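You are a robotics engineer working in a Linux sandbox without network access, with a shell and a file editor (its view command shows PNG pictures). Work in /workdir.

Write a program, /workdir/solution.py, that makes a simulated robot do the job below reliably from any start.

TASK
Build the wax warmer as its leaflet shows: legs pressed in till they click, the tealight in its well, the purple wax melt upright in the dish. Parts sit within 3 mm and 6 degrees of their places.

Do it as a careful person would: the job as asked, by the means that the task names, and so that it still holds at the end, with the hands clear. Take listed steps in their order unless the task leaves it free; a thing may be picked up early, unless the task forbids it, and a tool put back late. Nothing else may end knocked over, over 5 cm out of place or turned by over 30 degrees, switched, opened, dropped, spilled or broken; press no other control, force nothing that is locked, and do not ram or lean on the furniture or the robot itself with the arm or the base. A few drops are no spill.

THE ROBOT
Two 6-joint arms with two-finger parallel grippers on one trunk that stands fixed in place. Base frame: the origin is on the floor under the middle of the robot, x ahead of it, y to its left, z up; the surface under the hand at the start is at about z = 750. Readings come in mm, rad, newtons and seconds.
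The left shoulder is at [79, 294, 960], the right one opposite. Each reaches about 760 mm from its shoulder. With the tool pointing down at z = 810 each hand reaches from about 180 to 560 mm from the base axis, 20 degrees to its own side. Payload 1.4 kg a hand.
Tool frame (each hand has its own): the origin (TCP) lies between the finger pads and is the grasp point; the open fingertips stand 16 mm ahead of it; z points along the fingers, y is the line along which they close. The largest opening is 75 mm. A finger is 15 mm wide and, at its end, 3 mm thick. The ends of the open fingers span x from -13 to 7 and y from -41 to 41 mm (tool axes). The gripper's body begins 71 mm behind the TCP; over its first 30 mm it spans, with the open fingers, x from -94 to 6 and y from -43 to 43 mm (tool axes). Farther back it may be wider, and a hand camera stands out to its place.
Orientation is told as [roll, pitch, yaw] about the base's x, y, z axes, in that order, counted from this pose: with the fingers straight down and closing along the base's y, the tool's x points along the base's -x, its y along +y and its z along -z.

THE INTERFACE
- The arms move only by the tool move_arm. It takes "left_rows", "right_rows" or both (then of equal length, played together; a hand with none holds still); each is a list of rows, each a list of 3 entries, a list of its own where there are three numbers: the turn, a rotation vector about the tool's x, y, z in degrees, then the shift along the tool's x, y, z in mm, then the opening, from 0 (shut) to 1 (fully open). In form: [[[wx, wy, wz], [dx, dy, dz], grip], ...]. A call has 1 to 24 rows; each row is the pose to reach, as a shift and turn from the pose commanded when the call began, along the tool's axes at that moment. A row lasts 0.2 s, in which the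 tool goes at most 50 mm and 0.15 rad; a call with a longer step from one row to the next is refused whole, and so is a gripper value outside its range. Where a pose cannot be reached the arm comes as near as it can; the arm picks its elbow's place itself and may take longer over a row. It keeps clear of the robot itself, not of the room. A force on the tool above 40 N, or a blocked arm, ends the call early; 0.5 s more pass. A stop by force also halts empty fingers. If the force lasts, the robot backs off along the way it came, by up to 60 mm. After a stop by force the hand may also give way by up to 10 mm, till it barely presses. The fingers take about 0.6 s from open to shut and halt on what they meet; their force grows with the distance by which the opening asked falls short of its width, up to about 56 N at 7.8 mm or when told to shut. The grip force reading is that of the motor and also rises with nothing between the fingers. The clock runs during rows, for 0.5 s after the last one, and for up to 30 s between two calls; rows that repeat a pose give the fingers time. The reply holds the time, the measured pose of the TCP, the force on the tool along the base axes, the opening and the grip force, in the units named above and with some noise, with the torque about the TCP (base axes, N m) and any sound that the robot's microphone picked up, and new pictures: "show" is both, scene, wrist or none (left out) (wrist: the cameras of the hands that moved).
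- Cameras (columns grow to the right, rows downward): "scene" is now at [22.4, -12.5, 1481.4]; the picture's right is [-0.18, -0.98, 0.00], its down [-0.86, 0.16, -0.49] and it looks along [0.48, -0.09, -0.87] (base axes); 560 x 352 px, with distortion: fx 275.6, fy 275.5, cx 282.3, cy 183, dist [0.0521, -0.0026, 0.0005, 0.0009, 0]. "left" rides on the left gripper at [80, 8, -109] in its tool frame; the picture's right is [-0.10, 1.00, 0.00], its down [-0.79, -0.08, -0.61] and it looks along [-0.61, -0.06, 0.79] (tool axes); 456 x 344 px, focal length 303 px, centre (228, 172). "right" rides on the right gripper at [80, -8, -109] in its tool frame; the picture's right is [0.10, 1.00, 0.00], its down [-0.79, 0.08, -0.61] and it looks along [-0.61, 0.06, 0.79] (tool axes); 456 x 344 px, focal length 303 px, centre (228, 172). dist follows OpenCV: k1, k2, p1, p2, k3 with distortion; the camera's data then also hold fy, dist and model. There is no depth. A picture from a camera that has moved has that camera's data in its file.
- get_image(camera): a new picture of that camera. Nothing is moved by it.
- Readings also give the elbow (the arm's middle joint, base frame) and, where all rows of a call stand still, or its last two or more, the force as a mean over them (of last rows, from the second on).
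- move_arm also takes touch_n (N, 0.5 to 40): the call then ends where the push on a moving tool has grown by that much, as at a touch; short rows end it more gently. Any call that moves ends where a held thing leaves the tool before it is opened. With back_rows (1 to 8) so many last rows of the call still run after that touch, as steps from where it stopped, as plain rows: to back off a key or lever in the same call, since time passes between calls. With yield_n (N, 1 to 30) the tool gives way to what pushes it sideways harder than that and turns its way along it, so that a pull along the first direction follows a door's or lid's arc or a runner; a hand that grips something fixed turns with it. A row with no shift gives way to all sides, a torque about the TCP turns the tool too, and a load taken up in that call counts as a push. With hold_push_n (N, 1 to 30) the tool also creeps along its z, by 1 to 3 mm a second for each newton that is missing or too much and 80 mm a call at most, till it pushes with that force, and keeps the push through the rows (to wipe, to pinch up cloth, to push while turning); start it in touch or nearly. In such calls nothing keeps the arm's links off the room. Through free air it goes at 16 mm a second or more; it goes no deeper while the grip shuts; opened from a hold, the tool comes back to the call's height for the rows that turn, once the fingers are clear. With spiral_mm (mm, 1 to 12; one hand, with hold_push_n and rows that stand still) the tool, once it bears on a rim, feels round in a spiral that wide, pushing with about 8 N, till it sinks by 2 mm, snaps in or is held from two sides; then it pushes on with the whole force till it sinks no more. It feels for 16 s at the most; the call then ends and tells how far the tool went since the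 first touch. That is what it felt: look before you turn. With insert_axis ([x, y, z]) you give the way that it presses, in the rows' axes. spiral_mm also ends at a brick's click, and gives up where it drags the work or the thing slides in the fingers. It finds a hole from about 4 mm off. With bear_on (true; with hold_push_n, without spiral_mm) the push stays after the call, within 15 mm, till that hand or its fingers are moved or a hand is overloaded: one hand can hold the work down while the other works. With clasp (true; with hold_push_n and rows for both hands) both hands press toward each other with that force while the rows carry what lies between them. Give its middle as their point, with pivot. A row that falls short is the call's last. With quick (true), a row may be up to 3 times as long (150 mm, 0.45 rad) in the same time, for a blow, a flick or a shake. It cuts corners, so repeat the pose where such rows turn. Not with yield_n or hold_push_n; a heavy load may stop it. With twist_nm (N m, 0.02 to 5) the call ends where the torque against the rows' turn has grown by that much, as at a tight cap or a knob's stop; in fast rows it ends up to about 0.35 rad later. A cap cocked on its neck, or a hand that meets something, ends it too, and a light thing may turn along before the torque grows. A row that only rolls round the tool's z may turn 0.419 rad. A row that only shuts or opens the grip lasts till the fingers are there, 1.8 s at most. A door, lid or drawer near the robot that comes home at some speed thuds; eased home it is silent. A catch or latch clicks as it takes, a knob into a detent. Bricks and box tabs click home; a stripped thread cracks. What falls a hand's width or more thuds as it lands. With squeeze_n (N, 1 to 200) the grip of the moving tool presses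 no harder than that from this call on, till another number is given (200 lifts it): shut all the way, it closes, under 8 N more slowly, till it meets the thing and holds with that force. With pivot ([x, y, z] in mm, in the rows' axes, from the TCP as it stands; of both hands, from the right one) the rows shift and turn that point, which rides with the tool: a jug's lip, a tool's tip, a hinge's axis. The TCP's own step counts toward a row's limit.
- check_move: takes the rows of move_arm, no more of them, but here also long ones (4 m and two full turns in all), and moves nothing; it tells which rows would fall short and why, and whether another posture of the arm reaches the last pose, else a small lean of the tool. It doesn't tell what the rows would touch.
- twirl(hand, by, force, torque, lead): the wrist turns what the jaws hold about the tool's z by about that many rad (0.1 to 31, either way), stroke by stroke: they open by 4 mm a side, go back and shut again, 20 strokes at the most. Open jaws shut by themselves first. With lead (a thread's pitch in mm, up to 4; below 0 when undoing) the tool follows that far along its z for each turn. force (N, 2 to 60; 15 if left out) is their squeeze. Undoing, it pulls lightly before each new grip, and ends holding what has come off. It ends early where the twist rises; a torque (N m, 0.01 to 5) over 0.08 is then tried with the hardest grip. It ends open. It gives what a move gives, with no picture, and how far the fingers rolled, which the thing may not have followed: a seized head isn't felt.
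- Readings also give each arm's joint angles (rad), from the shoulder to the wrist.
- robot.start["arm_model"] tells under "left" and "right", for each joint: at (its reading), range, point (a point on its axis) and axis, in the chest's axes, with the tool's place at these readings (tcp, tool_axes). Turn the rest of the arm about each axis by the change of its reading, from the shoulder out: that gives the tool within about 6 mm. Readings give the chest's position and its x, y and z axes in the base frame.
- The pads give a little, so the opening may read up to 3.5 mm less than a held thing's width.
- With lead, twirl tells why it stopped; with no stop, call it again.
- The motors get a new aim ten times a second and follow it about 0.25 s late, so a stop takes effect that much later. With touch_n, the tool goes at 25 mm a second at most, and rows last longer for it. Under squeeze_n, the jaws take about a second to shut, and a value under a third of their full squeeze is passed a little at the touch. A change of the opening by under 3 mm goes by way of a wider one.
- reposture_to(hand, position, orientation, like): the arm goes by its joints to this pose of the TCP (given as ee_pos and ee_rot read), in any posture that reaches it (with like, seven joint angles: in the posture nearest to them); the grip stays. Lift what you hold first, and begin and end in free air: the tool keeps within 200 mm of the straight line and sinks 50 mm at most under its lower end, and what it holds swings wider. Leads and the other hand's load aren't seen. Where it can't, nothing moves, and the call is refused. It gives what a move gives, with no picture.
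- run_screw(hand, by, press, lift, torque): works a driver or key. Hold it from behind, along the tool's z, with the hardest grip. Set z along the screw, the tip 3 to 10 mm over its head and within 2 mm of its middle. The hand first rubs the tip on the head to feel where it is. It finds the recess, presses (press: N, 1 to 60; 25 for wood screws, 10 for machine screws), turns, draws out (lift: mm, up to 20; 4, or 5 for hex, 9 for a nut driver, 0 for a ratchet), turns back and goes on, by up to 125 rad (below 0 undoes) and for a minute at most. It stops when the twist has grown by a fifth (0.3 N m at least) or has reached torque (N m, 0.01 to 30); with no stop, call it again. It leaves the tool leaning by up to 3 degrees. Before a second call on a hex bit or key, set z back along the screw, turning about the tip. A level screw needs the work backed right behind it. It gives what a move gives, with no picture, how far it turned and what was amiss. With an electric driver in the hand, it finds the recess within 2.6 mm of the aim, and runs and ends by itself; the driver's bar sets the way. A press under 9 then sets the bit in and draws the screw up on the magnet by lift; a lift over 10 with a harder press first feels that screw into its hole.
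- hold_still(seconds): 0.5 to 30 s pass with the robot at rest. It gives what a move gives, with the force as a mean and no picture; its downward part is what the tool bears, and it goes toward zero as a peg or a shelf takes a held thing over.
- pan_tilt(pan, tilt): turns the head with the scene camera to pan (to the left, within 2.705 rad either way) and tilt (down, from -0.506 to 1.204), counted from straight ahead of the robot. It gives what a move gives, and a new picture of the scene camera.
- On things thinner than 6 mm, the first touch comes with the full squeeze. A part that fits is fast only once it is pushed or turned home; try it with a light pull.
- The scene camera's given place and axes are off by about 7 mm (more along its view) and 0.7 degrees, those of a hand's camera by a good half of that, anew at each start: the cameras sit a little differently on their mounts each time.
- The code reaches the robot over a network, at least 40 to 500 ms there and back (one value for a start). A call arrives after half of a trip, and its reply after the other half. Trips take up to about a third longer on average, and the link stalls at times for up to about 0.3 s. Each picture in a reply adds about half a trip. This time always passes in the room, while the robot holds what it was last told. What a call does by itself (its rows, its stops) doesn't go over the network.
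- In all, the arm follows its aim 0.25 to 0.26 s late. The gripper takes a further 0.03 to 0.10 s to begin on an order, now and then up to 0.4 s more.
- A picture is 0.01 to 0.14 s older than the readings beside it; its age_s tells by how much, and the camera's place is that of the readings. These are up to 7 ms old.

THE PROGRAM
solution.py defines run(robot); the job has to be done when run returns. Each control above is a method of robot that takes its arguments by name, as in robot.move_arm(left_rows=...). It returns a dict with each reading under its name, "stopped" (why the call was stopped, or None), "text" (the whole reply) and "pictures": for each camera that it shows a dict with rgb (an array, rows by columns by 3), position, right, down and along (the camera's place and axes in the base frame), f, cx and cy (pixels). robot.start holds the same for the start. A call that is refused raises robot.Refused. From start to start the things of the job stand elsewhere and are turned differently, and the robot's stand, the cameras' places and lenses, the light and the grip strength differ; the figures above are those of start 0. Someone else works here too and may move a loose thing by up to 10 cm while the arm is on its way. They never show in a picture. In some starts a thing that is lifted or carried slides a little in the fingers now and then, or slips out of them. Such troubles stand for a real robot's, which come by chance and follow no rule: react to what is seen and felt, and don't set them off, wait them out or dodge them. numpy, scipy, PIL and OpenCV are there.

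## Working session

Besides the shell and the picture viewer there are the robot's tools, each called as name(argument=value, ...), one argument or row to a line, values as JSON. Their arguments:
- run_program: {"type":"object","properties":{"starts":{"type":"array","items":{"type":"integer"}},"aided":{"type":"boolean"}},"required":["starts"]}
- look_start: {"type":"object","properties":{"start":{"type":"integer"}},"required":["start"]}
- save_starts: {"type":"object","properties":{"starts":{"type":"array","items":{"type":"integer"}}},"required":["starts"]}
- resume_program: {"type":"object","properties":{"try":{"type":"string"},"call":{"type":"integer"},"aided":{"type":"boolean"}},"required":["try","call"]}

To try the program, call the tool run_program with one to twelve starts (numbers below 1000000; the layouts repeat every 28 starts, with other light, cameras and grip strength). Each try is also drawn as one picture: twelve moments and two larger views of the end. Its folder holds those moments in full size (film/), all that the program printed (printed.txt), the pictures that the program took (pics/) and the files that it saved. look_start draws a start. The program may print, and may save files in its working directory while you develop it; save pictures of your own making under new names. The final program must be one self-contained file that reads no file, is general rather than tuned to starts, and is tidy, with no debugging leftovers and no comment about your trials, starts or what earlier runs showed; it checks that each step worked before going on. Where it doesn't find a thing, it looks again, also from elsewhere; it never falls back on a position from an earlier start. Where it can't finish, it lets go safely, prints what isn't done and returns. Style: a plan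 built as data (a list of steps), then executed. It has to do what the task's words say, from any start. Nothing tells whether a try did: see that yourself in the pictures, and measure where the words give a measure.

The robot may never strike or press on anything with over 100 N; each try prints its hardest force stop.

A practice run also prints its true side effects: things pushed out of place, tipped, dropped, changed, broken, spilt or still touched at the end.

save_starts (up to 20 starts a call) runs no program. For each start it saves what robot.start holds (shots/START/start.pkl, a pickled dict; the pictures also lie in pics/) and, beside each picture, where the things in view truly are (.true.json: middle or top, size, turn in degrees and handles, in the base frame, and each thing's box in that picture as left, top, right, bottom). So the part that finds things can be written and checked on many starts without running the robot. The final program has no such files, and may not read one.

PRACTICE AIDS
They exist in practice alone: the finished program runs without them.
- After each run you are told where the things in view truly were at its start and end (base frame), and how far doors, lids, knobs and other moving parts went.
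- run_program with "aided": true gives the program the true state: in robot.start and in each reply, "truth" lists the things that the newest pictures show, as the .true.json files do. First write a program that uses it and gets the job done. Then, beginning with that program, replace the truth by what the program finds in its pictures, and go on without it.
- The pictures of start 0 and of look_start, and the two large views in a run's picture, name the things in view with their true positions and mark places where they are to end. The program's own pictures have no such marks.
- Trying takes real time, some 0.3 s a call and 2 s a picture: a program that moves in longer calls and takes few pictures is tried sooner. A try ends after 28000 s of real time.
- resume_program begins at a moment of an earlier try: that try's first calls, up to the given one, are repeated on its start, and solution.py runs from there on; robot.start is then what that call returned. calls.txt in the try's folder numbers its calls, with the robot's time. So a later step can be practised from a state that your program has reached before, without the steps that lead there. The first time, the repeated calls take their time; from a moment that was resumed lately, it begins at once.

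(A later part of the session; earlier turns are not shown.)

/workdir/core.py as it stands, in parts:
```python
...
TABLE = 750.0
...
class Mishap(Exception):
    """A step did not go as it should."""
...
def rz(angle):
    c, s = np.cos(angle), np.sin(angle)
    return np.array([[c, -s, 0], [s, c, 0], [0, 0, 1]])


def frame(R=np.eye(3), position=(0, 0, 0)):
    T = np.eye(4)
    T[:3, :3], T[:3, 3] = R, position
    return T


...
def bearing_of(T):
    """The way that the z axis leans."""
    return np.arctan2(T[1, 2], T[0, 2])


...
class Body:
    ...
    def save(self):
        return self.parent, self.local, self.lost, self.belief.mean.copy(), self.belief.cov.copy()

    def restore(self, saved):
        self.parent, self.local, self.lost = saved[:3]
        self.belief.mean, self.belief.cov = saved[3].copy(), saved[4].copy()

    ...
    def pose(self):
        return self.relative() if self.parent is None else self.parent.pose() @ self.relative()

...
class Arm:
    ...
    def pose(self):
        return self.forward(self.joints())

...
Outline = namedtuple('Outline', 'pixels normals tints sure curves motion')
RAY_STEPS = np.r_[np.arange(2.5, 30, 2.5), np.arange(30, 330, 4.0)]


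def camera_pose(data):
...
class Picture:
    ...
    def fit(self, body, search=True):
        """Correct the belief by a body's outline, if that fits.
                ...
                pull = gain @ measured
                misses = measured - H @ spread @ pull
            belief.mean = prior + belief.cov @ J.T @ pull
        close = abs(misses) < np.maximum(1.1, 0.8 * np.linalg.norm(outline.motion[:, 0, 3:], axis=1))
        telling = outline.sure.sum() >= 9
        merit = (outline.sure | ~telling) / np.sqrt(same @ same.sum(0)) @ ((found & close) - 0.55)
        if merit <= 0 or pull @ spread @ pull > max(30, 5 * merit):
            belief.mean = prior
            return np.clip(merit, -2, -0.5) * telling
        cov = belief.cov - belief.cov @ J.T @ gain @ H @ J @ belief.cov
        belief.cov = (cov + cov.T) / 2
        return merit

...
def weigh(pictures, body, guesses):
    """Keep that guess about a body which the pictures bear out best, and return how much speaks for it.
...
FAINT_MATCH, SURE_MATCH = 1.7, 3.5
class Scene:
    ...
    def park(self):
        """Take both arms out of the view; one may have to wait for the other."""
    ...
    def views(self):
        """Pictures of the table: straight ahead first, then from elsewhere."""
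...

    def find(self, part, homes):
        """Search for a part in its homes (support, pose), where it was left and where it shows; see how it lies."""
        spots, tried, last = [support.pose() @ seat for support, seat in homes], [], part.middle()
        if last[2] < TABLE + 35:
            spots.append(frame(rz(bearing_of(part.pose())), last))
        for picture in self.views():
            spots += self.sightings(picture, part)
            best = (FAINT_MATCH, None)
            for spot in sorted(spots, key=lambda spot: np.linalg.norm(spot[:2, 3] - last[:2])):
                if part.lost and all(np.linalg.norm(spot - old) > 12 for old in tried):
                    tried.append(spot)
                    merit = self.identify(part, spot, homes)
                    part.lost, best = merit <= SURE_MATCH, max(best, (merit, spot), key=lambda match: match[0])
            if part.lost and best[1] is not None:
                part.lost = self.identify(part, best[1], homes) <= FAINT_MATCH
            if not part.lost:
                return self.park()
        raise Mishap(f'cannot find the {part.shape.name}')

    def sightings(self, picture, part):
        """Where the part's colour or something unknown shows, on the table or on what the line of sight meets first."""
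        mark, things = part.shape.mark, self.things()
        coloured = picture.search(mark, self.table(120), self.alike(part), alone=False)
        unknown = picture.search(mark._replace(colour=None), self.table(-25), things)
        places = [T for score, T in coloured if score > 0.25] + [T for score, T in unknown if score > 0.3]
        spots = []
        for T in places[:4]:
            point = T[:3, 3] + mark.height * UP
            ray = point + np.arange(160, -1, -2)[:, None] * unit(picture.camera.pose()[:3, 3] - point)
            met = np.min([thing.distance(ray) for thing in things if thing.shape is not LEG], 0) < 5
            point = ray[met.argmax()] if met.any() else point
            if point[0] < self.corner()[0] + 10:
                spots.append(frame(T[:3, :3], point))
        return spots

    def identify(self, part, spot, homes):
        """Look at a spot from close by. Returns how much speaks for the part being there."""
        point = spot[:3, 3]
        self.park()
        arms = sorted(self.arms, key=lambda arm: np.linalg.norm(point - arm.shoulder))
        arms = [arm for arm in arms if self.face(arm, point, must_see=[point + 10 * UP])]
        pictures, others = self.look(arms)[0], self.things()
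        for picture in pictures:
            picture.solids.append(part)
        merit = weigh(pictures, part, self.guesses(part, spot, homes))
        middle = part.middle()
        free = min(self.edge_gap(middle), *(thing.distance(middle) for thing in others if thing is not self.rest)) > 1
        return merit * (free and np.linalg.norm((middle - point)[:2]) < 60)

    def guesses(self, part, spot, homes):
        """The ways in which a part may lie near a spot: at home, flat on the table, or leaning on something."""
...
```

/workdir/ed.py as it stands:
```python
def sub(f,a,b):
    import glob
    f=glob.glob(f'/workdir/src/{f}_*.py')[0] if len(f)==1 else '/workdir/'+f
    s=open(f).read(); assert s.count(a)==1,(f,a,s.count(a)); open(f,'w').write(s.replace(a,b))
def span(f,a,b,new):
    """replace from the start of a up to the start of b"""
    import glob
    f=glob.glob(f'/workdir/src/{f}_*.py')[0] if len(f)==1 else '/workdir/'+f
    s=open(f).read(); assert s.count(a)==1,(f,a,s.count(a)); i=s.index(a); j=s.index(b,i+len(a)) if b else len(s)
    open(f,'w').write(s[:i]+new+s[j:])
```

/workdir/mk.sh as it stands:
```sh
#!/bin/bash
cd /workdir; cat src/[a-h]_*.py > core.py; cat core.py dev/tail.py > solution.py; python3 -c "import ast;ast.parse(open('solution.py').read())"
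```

```bash
cd /workdir && cat src/d_arm.py src/f_plan.py
```

```text
# ---------------------------------------------------------------- the arms

TOOL_DOWN = np.diag([-1.0, 1.0, -1.0])
WRIST_TO_TCP = np.array([44, 0, 166.3])
LOWEST = np.array([-2.58, -0.45, 0.24, -1.535, 0.035, -2.059])
HIGHEST = np.array([2.58, 2.059, 3.054, 1.535, 3.106, 2.059])
STIFFNESS = np.array([80, 80, 80, 10, 10, 10.0])                   # N m per rad
FRICTION = np.array([3.5, 7, 6, 5, 4, 4]) / 1000                   # lag behind the command
OFFSETS = np.array([25, 22, 22, 55, 35, 45]) / 1000                # error of the readings
DRIFT = np.array([2.5, 2.5, 2.5, 3.5, 3.5, 3.5]) / 1000            # error that changes with the posture
FULL_OPENING = 75.0
ANCHOR = np.array([0, 0, 10.0])                                    # the point of the tool that goes on a part's axis


class Arm:
    """Kinematics, errors and motion of one arm. As a frame it is the tool."""
    known = True

    def __init__(self, link, side, belief):
        self.link, self.side, self.belief = link, side, belief
        self.sign = 1 if side == 'left' else -1
        self.shoulder = np.array([60, 300 * self.sign, 960.0])
        self.park = np.array([-1.05, -0.1, 1.6, 1.35, np.pi / 2, 0])
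        self.offset = belief.add(OFFSETS)
        self.sag = belief.add(np.array([0, 0.7, 0.7, 4, 5, 0]) / 1000, np.array([0, 1, 0.5, 7, 10, 0]) / 1000)
        self.slack = belief.add(np.full(6, 0.001), np.array([-0.002, 0, 0, 0, 0, 0]))
        self.drift = belief.add(DRIFT)
        self.reading = self.command = self.read()
        self.way, self.push, self.load = np.zeros((3, 6))
        self.grip, self.held = 1.0, None
        self.unseen = 0                           # looks in a row that have missed what it holds
        self.bumps = self.snags = 0               # how often it has met the room, and the other arm
        self.berth = 30.0                         # room to spare until its errors are known
        self.take_reading()
        self.camera = Body(belief, None, self, invert(self.forward(self.reading)) @ camera_pose(
            link.robot.start['pictures'][side]), [0.006, 0.006, 0.006, 3, 3.5, 5])

    # kinematics

    def chain(self, q):
        """A point on each joint's axis, the axes, and the pose of the tool."""
        s = self.sign
        swing = rz(-s * q[0])
        upper = swing @ ry(q[1])
        fore = upper @ ry(q[2] - np.pi / 2)
        wrist = fore @ ry(q[3] - np.pi / 2)
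        palm = wrist @ rx(s * (q[4] - np.pi / 2))
        R = palm @ rz(s * q[5]) @ TOOL_DOWN
        points = np.cumsum([self.shoulder, swing @ [20, 0, 0], upper @ [0, 0, 264], fore @ [245, 0, 60],
                            wrist @ [0, 0, -74], np.zeros(3)], 0)
        axes = np.array([-s * UP, swing[:, 1], swing[:, 1], swing[:, 1], s * wrist[:, 0], s * palm[:, 2]])
        return points, axes, frame(R, points[-1] + R @ WRIST_TO_TCP)

    def forward(self, q):
        return self.chain(q)[2]

    def inverse(self, T, margin=0.0):
        """Joint angles for a pose of the tool, or None where it is out of reach."""
        w = apply(T, -WRIST_TO_TCP) - self.shoulder
        swing = np.arctan2(w[1], w[0])
        M = rz(-swing) @ T[:3, :3] @ TOOL_DOWN
        pitch = np.arctan2(M[0, 2], M[2, 2])
        out, up = np.hypot(w[0], w[1]) - 20 + 74 * np.sin(pitch), w[2] + 74 * np.cos(pitch)
        upper, fore = 264, np.hypot(245, 60)
        cosine = (out ** 2 + up ** 2 - upper ** 2 - fore ** 2) / (2 * upper * fore)
        if abs(cosine) > 1:
            return None
        bend = np.arccos(cosine)
        lift = np.arctan2(out, up) - np.arctan2(fore * np.sin(bend), upper + fore * cosine)
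        elbow = bend + np.arctan2(60, 245)
        q = np.array([-self.sign * swing, lift, elbow, pitch - lift - elbow + np.pi,
                      np.pi / 2 - self.sign * np.arcsin(np.clip(M[1, 2], -1, 1)),
                      self.sign * np.arctan2(M[1, 0], M[1, 1])])
        return q if (q > LOWEST + margin).all() and (q < HIGHEST - margin).all() else None

    def reach(self, T):
        q = self.inverse(T)
        if q is None:
            raise Mishap(f'the {self.side} hand cannot reach that far')
        return q

    def heading_to(self, point):
        return np.arctan2(*(point - self.shoulder)[1::-1])

    def weight_torque(self, q):
        points, axes, T = self.chain(q)
        centres = np.array([*(points[1:4] + points[2:5]) / 2, points[4], points[4] + T[:3, :3] @ [5, 0, 70]])
        weights = np.outer([1.47, 0.98, 0.47, 0.4, 0.75], -9.81 * UP)
        return np.array([axes[j] @ np.cross(centres - points[j], weights)[max(j - 1, 0):].sum(0) / 1000
                         for j in range(6)])

    # where the hand truly is

    def read(self):
        """The joint angles as read, refined by the finer reading of the tool's place."""
        q = np.delete(np.array(self.link.reply[f'{self.side}_joint angles'], float), 2)
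        points, axes, T = self.chain(q)
        J = np.cross(axes, T[:3, 3] - points).T
        miss = self.link.reply[f'{self.side}_ee_pos'] - T[:3, 3]
        return q + J.T @ np.linalg.solve(J @ J.T + 200 ** 2 * np.eye(3), miss)

    def take_reading(self):
        before, self.reading = self.reading, self.read()
        self.width = self.link.reply[f'{self.side}_gripper_width']
        self.torque = self.weight_torque(self.reading) + self.load
        self.belief.fade(self.drift, np.exp(-np.linalg.norm(self.reading - before) / 0.8 - 0.005), DRIFT)

    def error(self, torque, way):
        mean = self.belief.mean
        return mean[self.offset] + mean[self.sag] * torque + mean[self.slack] * way + mean[self.drift]

    def joints(self):
        return self.reading + self.error(self.torque, self.way)

    def pose(self):
        return self.forward(self.joints())

    def jacobian(self):
        points, axes, _ = self.chain(self.joints())
        twists, J = np.vstack([axes.T, np.cross(points, axes).T]), np.zeros((6, Belief.SIZE))
        for at, factor in ((self.offset, 1), (self.sag, self.torque), (self.slack, self.way), (self.drift, 1)):
            J[:, at] = twists * factor
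        return J

    def grip_axes(self):
        """A frame between the fingertips: y along the line of closing, z as nearly upward as that allows."""
        T = self.pose()
        x = unit(np.cross(T[:3, 1], UP))
        return frame(np.column_stack([x, T[:3, 1], np.cross(x, T[:3, 1])]), apply(T, ANCHOR))

    def holds(self):
        return self.width > self.held.shape.grip.width - 7 and not self.held.lost

    def edges(self, eye):
        return finger_edges(self.width)

    def distance(self, points):
        return gripper_distance(apply(invert(self.pose()), points), self.width)

    def spheres(self, q, width):
        """Centres and radii of spheres that fill the arm, and which are fingertips."""
        (_, shoulder, elbow, bend, wrist, _), axes, T = self.chain(q)
        centres, radii, tips = gripper_spheres(width)
        crook = elbow + 0.24 * np.cross(bend - elbow, axes[2])
        motor = wrist + 56 * self.sign * axes[4] + 0.15 * (bend - wrist)
        links = np.vstack([np.linspace(shoulder, elbow, 4), np.linspace(crook, bend, 7),
                           (bend + wrist) / 2, wrist, motor])
        return (np.vstack([apply(T, centres), links]), np.r_[radii, np.full(len(links) - 1, 38), 44],
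                np.r_[tips, np.zeros(len(links), bool)])

    def trunk_gap(self, q, width):
        """The gap between the gripper and the robot's deck, shoulder and neck, going by the readings."""
        centres, radii, _ = gripper_spheres(width)
        centres = apply(self.forward(q - self.error(self.torque, self.way)), centres)
        x, y, _ = centres.T
        posts = np.minimum(np.hypot(x - 60, abs(y) - 300) - 70, np.hypot(x, y) - 50)
        return (np.minimum(deck(centres), posts) - np.where(radii < 30, np.minimum(radii, 14), radii + 9)).min()

    # motion

    def play(self, commands, **options):
        """Play joint commands as the rows of one call. Returns why it was cut short, if it was."""
        steps = [invert(self.forward(self.command)) @ self.forward(q) for q in commands]
        rows = [[(rotation_vector(T[:3, :3]) / DEG).tolist(), T[:3, 3].tolist(), self.grip] for T in steps]
        reply = self.link.call('move_arm', **{f'{self.side}_rows': rows}, **options)
        self.command = commands[-1]
        stop = reply['stopped'] or ('out of reach' if 'out of reach' in reply['text'] else None)
        self.snags += 'meet the other arm' in reply['text']
        if stop:
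            self.command, self.load = self.reading + self.push, np.zeros(6)
            self.take_reading()
        return stop

    def send(self, commands, leeway=0.0, **options):
        """Play joint commands. The arm may stall within `leeway` of their end; it goes back from what it touches."""
        trail = [self.command]
        for first in range(0, len(commands), 24):
            trail += commands[first:first + 24]
            stop = self.play(trail[first + 1:], **options)
            if re.search(f'the {self.side} [a-z ]+ leant on', self.link.reply['text']):
                self.bumps += 1
                reached = abs(np.array(trail) - self.reading).max(1).argmin()
                self.play(self.paced(trail[reached::-1][:12], 25.0)[:24])
                raise Mishap(f'the {self.side} arm touched something')
            if stop:
                if 'blocked' not in stop or self.shortfall(commands[-1]) > leeway:
                    raise Mishap(f'the {self.side} arm was {stop}')
                return

    def paced(self, commands, step, ease=True):
        """Rows through joint commands, none of them longer than `step`."""
        corners = np.array([self.command, *commands])
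        fine = np.vstack([np.linspace(a, b, 8, endpoint=False) for a, b in zip(corners, corners[1:])] + [corners[-1]])
        poses = [self.forward(q) for q in fine]
        moves = [invert(a) @ b for a, b in zip(poses, poses[1:])]
        length = np.cumsum([0] + [max(np.linalg.norm(T[:3, 3]), 330 * np.linalg.norm(rotation_vector(T[:3, :3])), 1e-6)
                                  for T in moves])
        share = np.linspace(0, 1, int(length[-1] / step * (1.35 if ease else 1)) + 2)[1:]
        if ease:
            share = share - 0.35 * np.sin(2 * np.pi * share) / (2 * np.pi)
        return list(np.array([np.interp(share * length[-1], length, joint) for joint in fine.T]).T)

    def follow(self, path, step, leeway=0.0):
        """Move through true joint angles, making up for friction and for the errors of the readings."""
        commands, way, before = [], self.way, self.joints()
        for q in path:
            way = np.where(abs(q - before) > 0.004, np.sign(q - before), way)
            push = self.push + FRICTION * (way - self.way)
            commands.append(np.clip(q - self.error(self.weight_torque(q), way) + push, LOWEST, HIGHEST))
            before = q
        rows = self.paced(commands, step)
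        self.way, self.push = way, push
        self.send(rows, leeway)

    def shortfall(self, command):
        return np.linalg.norm((self.forward(self.reading + self.push) - self.forward(command))[:3, 3])

    def fly(self, path, step=38.0):
        """Move through free air, where any shortfall is the arm's own."""
        self.follow(path, step, 35.0)
        lag = np.clip(self.command - self.reading, -0.012, 0.012)
        self.push = (lag + FRICTION * self.way) / 2
        if self.shortfall(self.command) > 7:
            self.command = self.reading + self.push

    def feel(self, path, step):
        """Move close to things, which the hand is not to meet."""
        self.follow(path, step)
        if self.shortfall(self.command) > 14:
            raise Mishap(f'the {self.side} hand met something')
        self.push = np.clip(self.command - self.reading, -0.03, 0.03)

    def line(self, T):
        """Joint angles along the straight line from here to a pose of the tool."""
        start = self.pose()
        turn, shift = rotation_vector(start[:3, :3].T @ T[:3, :3]), T[:3, 3] - start[:3, 3]
        shares = np.linspace(0, 1, int(np.linalg.norm(shift) / 20) + 2)[1:]
        return [self.reach(frame(start[:3, :3] @ rotation(turn * s), start[:3, 3] + shift * s)) for s in shares]

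    def settle(self, T, point=np.zeros(3), within=0.6):
        """Come down onto a pose, again if need be: the joints stop alike only after like strokes."""
        q = self.reach(T)
        back = self.reach(raised(T, 7)) - q
        back = np.where(abs(back) > 0.008, back, 0.008 * np.where(abs(back) > 0.001, np.sign(back), 1))
        for _ in range(4):
            self.feel([q + back, q], 10.0)
            miss = apply(self.pose(), point) - apply(T, point)
            if np.linalg.norm(miss * [1, 1, 0.4]) < within:
                return

    def press(self, T, point, force):
        """Hold the tool at T and push a point of it straight down, by setting each joint off as its spring needs."""
        q = self.reach(T)
        points, axes, _ = self.chain(q)
        self.load = (axes * np.cross(apply(T, point) - points, force * UP)).sum(1) / 1000
        command = q - self.error(self.weight_torque(q) + self.load, self.way) + self.push - self.load / STIFFNESS
        rows = self.paced([np.clip(command, LOWEST, HIGHEST)], 45.0 if force > 12 else 12.0, ease=False)
        self.send(rows, np.inf)

    def set_opening(self, width, **options):
        self.grip = min(width / FULL_OPENING, 1.0)
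        self.send([self.command] * 2, **options)


class Link:
    """The robot, with the arms kept up to date on every reply."""

    def __init__(self, robot, belief):
        self.robot, self.reply, self.clicks = robot, robot.start, 0
        self.arms = [Arm(self, side, belief) for side in ('left', 'right')]

    def call(self, control, **arguments):
        try:
            reply = getattr(self.robot, control)(**arguments)
        except self.robot.Refused as refusal:
            raise Mishap(f'{control} was refused: {refusal}') from refusal
        self.clicks += any(sound in reply.get('heard', '') for sound in ('snap', 'click'))
        if 'left_joint angles' in reply:
            self.reply = reply
            for arm in self.arms:
                arm.take_reading()
                if arm.held and f'({arm.side} hand): the held thing left' in reply['text']:
                    arm.held.lost = True
        return reply


# ---------------------------------------------------------------- choosing poses and ways

TIP_CORNERS = np.array([[6.3, 0, 16], [-8.3, 0, 16]])
STRETCHED = 0.95                                     # below this the elbow follows small moves poorly
SPINS = np.array([frame(rz(spin * DEG)) for spin in range(0, 360, 10)])


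def heading_of(T):
    return np.arctan2(-T[0, 1], T[1, 1])


def hold_poses(grip):
    """Poses of the tool in the axes of a part that it grips, by kind and by spin; and the pitch of each kind."""
    poses, pitches = [], []
    for pitch, tips, side in product(np.arange(-175, 181, 5), grip.tips, (1, -1) if grip.offset else (1,)):
        R = ry(pitch * DEG) @ TOOL_DOWN
        height = tips - ((TIP_CORNERS - ANCHOR) @ R[2]).min() if abs(pitch) <= 65 else grip.waist
        poses.append(frame(R, [0, side * grip.offset, height] - R @ ANCHOR))
        pitches.append(pitch)
    return SPINS @ np.array(poses)[:, None], np.array(pitches)


def opening_for(shape, T):
    """How far to open the fingers for a part at T: less between the walls of the dish, or for one on its side."""
    if shape is MELT and T[2, 3] > TABLE + 60:
        return shape.grip.width + 6
    return shape.grip.opening if tilt_of(T) < 0.8 else min(shape.grip.width + 16, FULL_OPENING)


def above(arm, T, height):
    """Joint angles with the tool that much higher, leaning forward where it must."""
    heading = arm.heading_to(T[:3, 3])
    for lean in np.arange(0, 50, 4) * DEG:
        R = rz(heading) @ ry(-lean) @ rz(-heading) @ T[:3, :3]
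        q = arm.inverse(frame(R, T[:3, 3] + height * UP), 0.05)
        if q is not None and q[2] > STRETCHED - 0.2:
            return q
    return None


def tucked(arm, q):
    return np.r_[q[0], arm.park[1:]]


def bends(start, goal):
    """Postures for a detour, where the shoulder's swing lags behind the other joints or runs ahead of them."""
    shares = [np.r_[swing, [rest] * 5] for swing, rest in ((0, 1), (1, 0), (1.25, 0.25), (1.5, 0.5))]
    return [q for q in start + (goal - start) * shares if abs(q[0]) < 1.25]


def strain(q):
    """How awkward a posture is."""
    margin = min((q - LOWEST).min(), (HIGHEST - q).min())
    return 12 * abs(q[4] - np.pi / 2) + 5 * abs(q[5]) + 150 * max(0.2 - margin, 0) + 400 * max(STRETCHED - q[2], 0)


class Room:
    """What one arm has to keep clear of, as believed now."""

    def __init__(self, arm, other, things, corner):
        self.arm, self.other, self.corner = arm, other.spheres(other.joints(), other.width)[:2], corner
        self.things = [(thing, invert(thing.pose())) for thing in things if thing is not arm.held]
        self.load = apply(arm.held.relative(), arm.held.shape.hull) if arm.held else np.zeros((0, 3))
        self.apart = 38 + min(15 * (arm.snags + other.snags), 30)

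    def gaps(self, centres, radii, but=None):
        """For each sphere, its gap to the nearest thing other than `but`."""
        p = centres - self.corner
        table, wall = p[:, 2], -p[:, 0]
        next_table = np.minimum(np.maximum(720 - p[:, 1], p[:, 2] - 130), easel(p - [-200, 985, 0]))
        other = (np.linalg.norm(centres[:, None] - self.other[0], axis=2) - self.other[1]).min(1) - self.apart
        things = [thing.shape.distance(apply(T, centres)) for thing, T in self.things if thing is not but]
        return np.min([table, wall, next_table, other, *things], 0) - radii - self.arm.berth

    def clearance(self, q, width):
        """The least gap of the arm and its load to anything."""
        centres, radii, _ = self.arm.spheres(q, width)
        load = apply(self.arm.forward(q), self.load)
        gap = self.gaps(np.vstack([centres, load]), np.r_[radii, np.zeros(len(load))]).min()
        return min(gap, self.arm.trunk_gap(q, width) + 10)

    def grip_gaps(self, q, width, part):
        """The least gaps of the arm and of its fingertips to anything but the part that they are at."""
        centres, radii, tips = self.arm.spheres(q, width)
        gaps = self.gaps(centres, radii, part)
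        return min(gaps[~tips].min(), self.arm.trunk_gap(q, width)), gaps[tips].min()

    def route(self, goal):
        """The shortest of some ways to a posture that keeps clear of everything, or None. A load is kept low."""
        arm, start, width = self.arm, self.arm.joints(), max(self.arm.width, 10)
        ends = [(arm.forward(q)[:3, 3], self.clearance(q, width)) for q in (start, goal)]
        margin, checked = 20 if arm.held else 30, {}

        def exits(q):
            lifts = [lift for lift in (above(arm, arm.forward(q), h) for h in (50, 110, 170)) if lift is not None]
            tuck = tucked(arm, q)
            return [[q], *([q, lift] for lift in lifts), [q, tuck], *([q, lift, tuck] for lift in lifts[1:2])]

        def spare(a, b):
            key = a.tobytes() + b.tobytes()
            if key not in checked:
                checked[key] = min(self.clearance(q, width) - min(margin, *(
                    gap - 3 + margin * np.linalg.norm(arm.forward(q)[:3, 3] - end) / 120 for end, gap in ends))
                    for q in np.linspace(a, b, int(abs(b - a).max() / 0.05) + 2))
            return checked[key]

        def length(route):
            height = max(arm.forward(q)[2, 3] for q in route) if arm.held else 0
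            return np.linalg.norm(np.diff(route, axis=0) * [2, 2, 2, 1, 1, 0.5], axis=1).sum() + 0.015 * height

        routes, best = [], (-np.inf, None)
        for out, back in product(exits(start), exits(goal)):
            detours = [[q] for q in bends(out[-1], back[-1]) if arm.held]
            routes += [out + detour + back[::-1] for detour in [[], *detours]]
        for route in sorted(routes, key=length):
            least = min(spare(a, b) for a, b in zip(route, route[1:]))
            if least > best[0]:
                best = (least, route)
            if least >= 0:
                break
        return best[1][1:] if best[0] > -15 else None

    def pose_cost(self, part, hand, width, slack):
        """What speaks against a pose of the hand at a part. The tips may lack `slack` of room."""
        q = self.arm.inverse(hand, 0.07)
        if q is None or q[2] < STRETCHED - 0.3 or self.arm.inverse(raised(hand, 35), 0.04) is None:
            return np.inf
        gap, tip_gap = self.grip_gaps(q, width, part)
        if gap < 6 or tip_gap < -slack:
            return np.inf
        for height in (35, 85):
            lifted = above(self.arm, hand, height)
            gap = -1 if lifted is None else min(gap, *self.grip_gaps(lifted, width, part))
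        return strain(q) + 600 / min(gap, 25) + 4 * max(8 - tip_gap, 0) if gap > 2 else np.inf

    def hold_costs(self, part, hands, width, slack):
        """The same for some poses to hold it in: the fingers point downward and close nearly level."""
        costs = np.full(hands.shape[:-2], np.inf)
        for index in zip(*np.nonzero((hands[..., 2, 2] < -0.41) & (abs(hands[..., 2, 1]) < 0.38))):
            costs[index] = self.pose_cost(part, hands[index], width, slack) + 100 * abs(hands[index][2, 1])
        return costs

    def vantage(self, target, heading, pitch, distance, solids, must_see):
        """The way to a free posture near the wished one from which the hand's camera sees a point, or None."""
        arm, mount = self.arm, self.arm.camera.relative()
        choices = []
        for turn, tilt, further in product(np.arange(-90, 91, 10), (-20, -10, 0, 10, 20), (0, 40, 90, 150)):
            R = rz(heading + turn * DEG) @ ry(pitch + tilt * DEG) @ TOOL_DOWN
            T = frame(R, target - R @ apply(mount, unit(np.array([0, -0.23, 1])) * (distance + further)))
            q = arm.inverse(T, 0.08)
            gap = 0 if q is None else self.clearance(q, FULL_OPENING)
            if gap > 18:
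                cost = 0.5 * abs(turn) + 0.8 * abs(tilt) + 0.25 * further + strain(q) + 1.5 * max(40 - gap, 0)
                if len(must_see):
                    cost += 70 * hidden(apply(T, mount[:3, 3]), np.array(must_see), solids).mean()
                choices.append((cost, q))
        postures = [q for _, q in sorted(choices, key=lambda choice: choice[0])]
        while postures:
            route = self.route(postures[0])
            if route:
                return route
            postures = [q for q in postures if abs(q - postures[0]).max() > 0.45]
        return None
```

```bash
cd /workdir && python3 - <<'EOF'
from ed import *
span('g', "    def find(self, part, homes):", "    def sightings(", '''    def find(self, part, homes):
        """Search for a part where it shows, where it was left and in its homes (support, pose); see how it lies."""
        spots, tried, last = [support.pose() @ seat for support, seat in homes], [], part.middle()
        away = lambda spot: np.linalg.norm(spot[:2, 3] - last[:2])
        if last[2] < TABLE + 35:
            spots.append(frame(rz(bearing_of(part.pose())), last))
        for picture in self.views():
            seen = sorted(self.sightings(picture, part), key=away)
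            spots += seen
            best = (FAINT_MATCH, None)
            for spot in [spot for spot in seen[:1] if away(spot) < 120] + sorted(spots, key=away):
                if part.lost and all(np.linalg.norm(spot - old) > 12 for old in tried):
                    tried.append(spot)
                    merit = self.identify(part, spot, homes)
                    part.lost, best = merit <= SURE_MATCH, max(best, (merit, spot), key=lambda match: match[0])
            if part.lost and best[1] is not None:
                part.lost = self.identify(part, best[1], homes) <= FAINT_MATCH
            if not part.lost:
                return self.park()
        raise Mishap(f'cannot find the {part.shape.name}')

''')
sub('g', '''        merit = weigh(pictures, part, self.guesses(part, spot, homes))
        middle = part.middle()
''', '''        merit = weigh(pictures, part, self.guesses(part, spot, homes))
        middle, found = part.middle(), part.save()
        if any(picture.fit(part, search=False) <= DENIED for picture in pictures):
            merit = min(merit, FAINT_MATCH + 0.3)
        part.restore(found)
''')
sub('e', "return np.clip(merit, -2, -0.5) * telling", "return np.clip(merit, DENIED, -0.5) * telling")
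sub('e', "RAY_STEPS = np.r_[np.arange(2.5, 30, 2.5), np.arange(30, 330, 4.0)]\n", "RAY_STEPS = np.r_[np.arange(2.5, 30, 2.5), np.arange(30, 330, 4.0)]\nDENIED = -2.0                      # the merit of a fit that a picture plainly speaks against\n")
EOF
./mk.sh; cat dev/replay.py; grep -h "WEIGH" runs/04[0-3]*/dbg.txt | wc -l; ls runs | tail -50
```

```text
# replay.py RUN upto [python statements]: runs solution.py on the recorded replies; log in /tmp/dbg.txt
import sys,pickle,glob,cv2,numpy as np,os
sys.path.insert(0,'/workdir'); import solution as S
R,_=pickle.load(open(sorted(glob.glob(f'/workdir/runs/{sys.argv[1]}*'))[-1]+'/rec.pkl','rb'))
for n,kw,r in R:
    if isinstance(r,dict):
        for c in r['pictures'].values(): c['rgb']=cv2.imdecode(np.frombuffer(c['rgb'],np.uint8),1)
class End(BaseException): pass
class Fake:
    class Refused(Exception): pass
    start=R[0][2]; i=0
    def __getattr__(s,name):
        def f(**kw):
            s.i+=1
            if s.i>int(sys.argv[2]) or s.i>=len(R) or R[s.i][0]!=name: print('end at',s.i,name); raise End
            if isinstance(R[s.i][2],str): raise s.Refused(R[s.i][2])
            return R[s.i][2]
        return f
if len(sys.argv)>3: exec(sys.argv[3],S.__dict__)
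os.chdir('/tmp')
try: S.run(Fake())
except End: S.finish()
55
034_start29
035_start2
036_start29
036_start34
036_start61
036_start63
036_start64
036_start65
036_start67
036_start68
036_start70
036_start71
036_start72
036_start73
040_start118
040_start124
040_start129
040_start144
040_start34
040_start73
040_start96
040_start99
041_start115
041_start118
041_start129
041_start96
042_start168
042_start170
042_start172
042_start174
042_start175
042_start177
042_start179
042_start181
042_start183
042_start184
042_start185
042_start96
043_start196
043_start197
043_start199
043_start201
043_start202
043_start203
043_start204
043_start206
043_start208
043_start209
043_start210
043_start211
```

```bash
cd /workdir && for f in runs/04[0-3]*/dbg.txt; do grep -B2 "WEIGH" $f | python3 -c "
import sys,re
L=[l.rstrip() for l in sys.stdin]
for i,l in enumerate(L):
    if 'WEIGH' in l:
        name=l.split()[1][:5]
        fr=[re.findall(name+r'!?\([^)]*\)',x)[-1:] for x in L[max(i-2,0):i] if 'pic' in x]
        print('$f'.split('/')[1], re.sub(' +',' ',l)[7:90], fr)
"; done
```

```text
040_start118 dish merit 8.8 middle [ 218.6 -172.8 763.2] tilt 0 dir 174 on None cpu 176 [['dish(141 91 d1.8)'], ['dish(89 100 d2.7)']]
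040_start118 dish merit 8.5 middle [ 218.8 -173. 763.2] tilt 0 dir 161 on None cpu 189 [['dish(141 90 d1.1)'], ['dish(90 100 d2.6)']]
040_start118 melt merit -3.4 middle [365.5 79.9 761.2] tilt 0 dir -86 on None cpu 220 [['melt!(43 0 d0.0)'], ['melt!(24 0 d0.0)']]
040_start118 melt merit 6.1 middle [439.6 82.4 761.5] tilt 0 dir 167 on None cpu 227 [['melt(43 100 d74.0)'], ['melt(24 100 d74.1)']]
040_start124 leg merit 0.0 middle [686.8 51.7 927.7] tilt 2 dir 159 on None cpu 101 [['leg!(34 0 d0.0)'], ['leg!(40 0 d0.0)']]
040_start124 leg merit -0.6 middle [687.1 51.9 927.9] tilt 2 dir 158 on None cpu 107 [['leg!(17 0 d0.0)'], ['leg!(45 0 d0.0)']]
040_start124 leg merit 0.0 middle [687.1 51.7 928. ] tilt 2 dir 158 on None cpu 110 [['leg!(36 0 d0.0)'], ['leg!(37 0 d0.0)']]
040_start124 leg merit 12.4 middle [680.2 117.4 765.9] tilt 105 dir 85 on None cpu 115 [['leg(71 89 d102.6)'], ['leg(46 96 d103.5)']]
040_start124 leg merit 10.6 middle [615.9 131.3 756. ] tilt 89 dir 87 on None cpu 136 [['leg(40 92 d29.6)'], ['leg(31 97 d29.4)']]
040_start124 leg merit 10.1 middle [615.3 154.7 757.1] tilt 88 dir 82 on None cpu 165 [['leg(49 96 d46.4)'], ['leg(39 92 d46.1)']]
040_start124 leg merit 9.0 middle [417.9 -9.3 757.4] tilt 89 dir -150 on None cpu 197 [['leg(60 92 d2.6)'], ['leg(49 88 d2.2)']]
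040_start129 melt merit -0.5 middle [541.3 36.9 761.4] tilt 0 dir -166 on None cpu 190 [['melt!(43 0 d0.0)'], ['melt!(25 0 d0.0)']]
040_start129 melt merit 6.2 middle [493.6 67.4 761.8] tilt 0 dir -115 on None cpu 198 [['melt(44 100 d56.9)'], ['melt(27 100 d56.7)']]
040_start73 dish merit 1.5 middle [ 320.4 -129. 777. ] tilt 80 dir 12 on None cpu 164 [['dish(49 93 d38.4)'], ['dish(21 0 d38.4)']]
040_start73 dish merit 8.1 middle [ 363.8 -118.2 763.4] tilt 0 dir -35 on None cpu 173 [['dish(150 94 d62.6)'], ['dish(88 84 d62.2)']]
040_start99 ring merit 9.0 middle [430.2 114.9 754. ] tilt 0 dir -138 on None cpu 159 [['ring(83 100 d85.1)'], ['ring(68 100 d84.9)']]
040_start99 melt merit 7.9 middle [ 330.5 -210.1 763. ] tilt 82 dir -176 on None cpu 208 [['melt(48 97 d45.1)'], ['melt(30 100 d45.0)']]
041_start118 tealight merit 11.7 middle [ 215.2 -308.9 762.2] tilt 1 dir 91 on None cpu 23 [['teali(91 48 d31.3)'], ['teali(56 93 d30.5)']]
041_start129 tealight merit 11.7 middle [506.9 -83.9 775.1] tilt 1 dir -154 on base cpu 33 [['teali(82 96 d40.0)'], ['teali(45 96 d40.0)']]
041_start96 tealight merit 0.2 middle [639.2 -81.2 769. ] tilt 90 dir 88 on None cpu 59 [['teali(48 67 d41.2)'], ['teali(36 14 d41.2)']]
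041_start96 tealight merit 0.0 middle [639.1 -79.7 769. ] tilt 90 dir 88 on None cpu 70 [['teali!(65 24 d0.0)'], ['teali!(36 31 d0.0)']]
041_start96 tealight merit 4.0 middle [ 527.3 -130.4 764. ] tilt 180 dir 101 on None cpu 79 [['teali(47 82 d119.8)'], ['teali(28 88 d119.6)']]
041_start96 tealight merit 1.9 middle [739.6 -9.3 741.9] tilt 97 dir 122 on None cpu 87 [['teali(6 83 d247.2)'], ['teali(9 56 d247.2)']]
041_start96 tealight merit 1.0 middle [671.3 61.8 764. ] tilt 174 dir -96 on None cpu 99 [['teali(68 55 d109.2)'], ['teali(41 29 d109.3)']]
041_start96 tealight merit 1.9 middle [673.9 298.5 780.7] tilt 103 dir -98 on None cpu 103 [['teali(56 66 d244.5)']]
041_start96 tealight merit 0.3 middle [716.5 11.8 758. ] tilt 180 dir 25 on None cpu 111 [['teali(14 50 d296.1)'], ['teali(10 40 d296.2)']]
041_start96 tealight merit 3.0 middle [ 601.8 -193.9 745.7] tilt 91 dir -80 on None cpu 118 [['teali(24 58 d231.1)'], ['teali(18 8 d231.1)']]
041_start96 tealight merit 0.2 middle [ 610.8 -204. 758. ] tilt 180 dir 90 on None cpu 126 [['teali(22 57 d29.5)'], ['teali(18 0 d29.5)']]
041_start96 tealight merit 0.3 middle [ 488. -194.2 758. ] tilt 180 dir 160 on None cpu 138 [['teali(50 9 d123.0)'], ['teali(28 69 d123.1)']]
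041_start96 tealight merit 0.6 middle [ 589. -130.5 762.2] tilt 94 dir -2 on None cpu 151 [['teali(47 3 d112.4)'], ['teali(22 62 d112.4)']]
041_start96 tealight merit 8.9 middle [ 461.5 -372.6 757.9] tilt 0 dir 122 on None cpu 160 [['teali(72 97 d270.4)'], ['teali(43 93 d270.1)']]
041_start96 ring merit 7.4 middle [537. -74.5 774.7] tilt 24 dir 79 on None cpu 265 [['ring(135 93 d136.6)'], ['ring(113 94 d136.7)']]
041_start96 dish merit 7.9 middle [ 435.9 -285.2 763.3] tilt 0 dir -179 on None cpu 317 [['dish(151 97 d0.4)'], ['dish(92 81 d0.3)']]
042_start170 dish merit 1.2 middle [380.6 -36.3 763.1] tilt 180 dir -66 on None cpu 124 [['dish(33 0 d50.5)'], ['dish(19 0 d50.5)']]
042_start170 dish merit 9.6 middle [391.5 -16. 763. ] tilt 0 dir -102 on None cpu 133 [['dish(148 96 d34.5)'], ['dish(89 96 d34.8)']]
042_start184 melt merit 4.4 middle [ 457.3 -326.5 762. ] tilt 0 dir 112 on None cpu 133 [['melt(44 81 d103.3)'], ['melt(27 94 d100.8)']]
042_start185 melt merit 6.8 middle [569.4 19.5 760.7] tilt 3 dir -53 on None cpu 145 [['melt(36 96 d1.7)'], ['melt(13 100 d1.7)']]
042_start185 melt merit -0.5 middle [565.3 90.5 761.4] tilt 2 dir -25 on None cpu 179 [['melt!(36 0 d0.0)'], ['melt!(25 0 d0.0)']]
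042_start185 melt merit 5.3 middle [577.3 30.5 761.7] tilt 0 dir 164 on None cpu 186 [['melt(45 97 d61.3)'], ['melt(18 91 d61.5)']]
042_start185 melt merit 6.1 middle [550.7 82.5 761.9] tilt 0 dir -175 on None cpu 210 [['melt(42 100 d17.8)'], ['melt(27 100 d17.8)']]
042_start96 melt merit -2.5 middle [ 399.7 -401.3 761.8] tilt 0 dir 89 on None cpu 146 [['melt!(45 0 d0.0)'], ['melt!(27 0 d0.0)']]
042_start96 melt merit 5.1 middle [ 427.6 -476.3 762.9] tilt 0 dir 174 on None cpu 149 [['melt(45 100 d80.2)']]
043_start197 melt merit 0.0 middle [ 445.5 -119.5 899.2] tilt 0 dir 178 on None cpu 141 [['melt!(70 0 d0.0)'], ['melt!(42 0 d0.0)']]
043_start197 melt merit 5.9 middle [ 414.2 -211.9 761.8] tilt 0 dir 144 on None cpu 149 [['melt(43 97 d168.6)'], ['melt(27 100 d168.6)']]
043_start203 dish merit 6.4 middle [ 337.7 -159.4 763.6] tilt 0 dir -133 on None cpu 128 [['dish(147 86 d90.9)'], ['dish(91 78 d90.6)']]
043_start203 dish merit 0.8 middle [ 380.9 -143.7 777. ] tilt 80 dir -15 on None cpu 150 [['dish(47 20 d43.8)'], ['dish(25 60 d43.8)']]
043_start203 dish merit 9.5 middle [309.4 -73. 763.6] tilt 0 dir -69 on None cpu 160 [['dish(150 98 d92.7)'], ['dish(102 88 d92.5)']]
043_start204 dish merit 4.4 middle [ 405.4 -326.1 782.4] tilt 34 dir 2 on None cpu 126 [['dish(47 14 d46.7)'], ['dish(83 72 d49.6)']]
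043_start204 dish merit 4.3 middle [ 409.7 -304.9 777.8] tilt 43 dir 1 on None cpu 146 [['dish(63 12 d21.8)'], ['dish(48 100 d21.9)']]
043_start204 dish merit 0.0 middle [ 409.8 -304.9 777.9] tilt 43 dir 1 on None cpu 164 [['dish!(65 48 d0.0)'], ['dish!(86 20 d0.0)']]
043_start204 dish merit 7.9 middle [ 359.3 -231. 763.3] tilt 0 dir -117 on None cpu 174 [['dish(149 96 d87.1)'], ['dish(92 76 d87.1)']]
043_start208 dish merit 4.0 middle [ 473. -275.2 787.1] tilt 36 dir 2 on None cpu 97 [['dish(84 80 d26.7)'], ['dish(35 17 d26.4)']]
043_start208 dish merit 7.2 middle [ 399.3 -336.6 763.5] tilt 0 dir -179 on None cpu 115 [['dish(149 100 d93.7)'], ['dish(87 69 d93.8)']]
043_start211 melt merit 7.5 middle [ 337. -219.4 763. ] tilt 82 dir -127 on None cpu 160 [['melt(49 100 d45.7)'], ['melt(25 88 d45.5)']]
043_start211 melt merit 6.3 middle [ 336.6 -246.5 761.8] tilt 0 dir 121 on None cpu 183 [['melt(45 100 d3.0)'], ['melt(28 100 d3.4)']]
```

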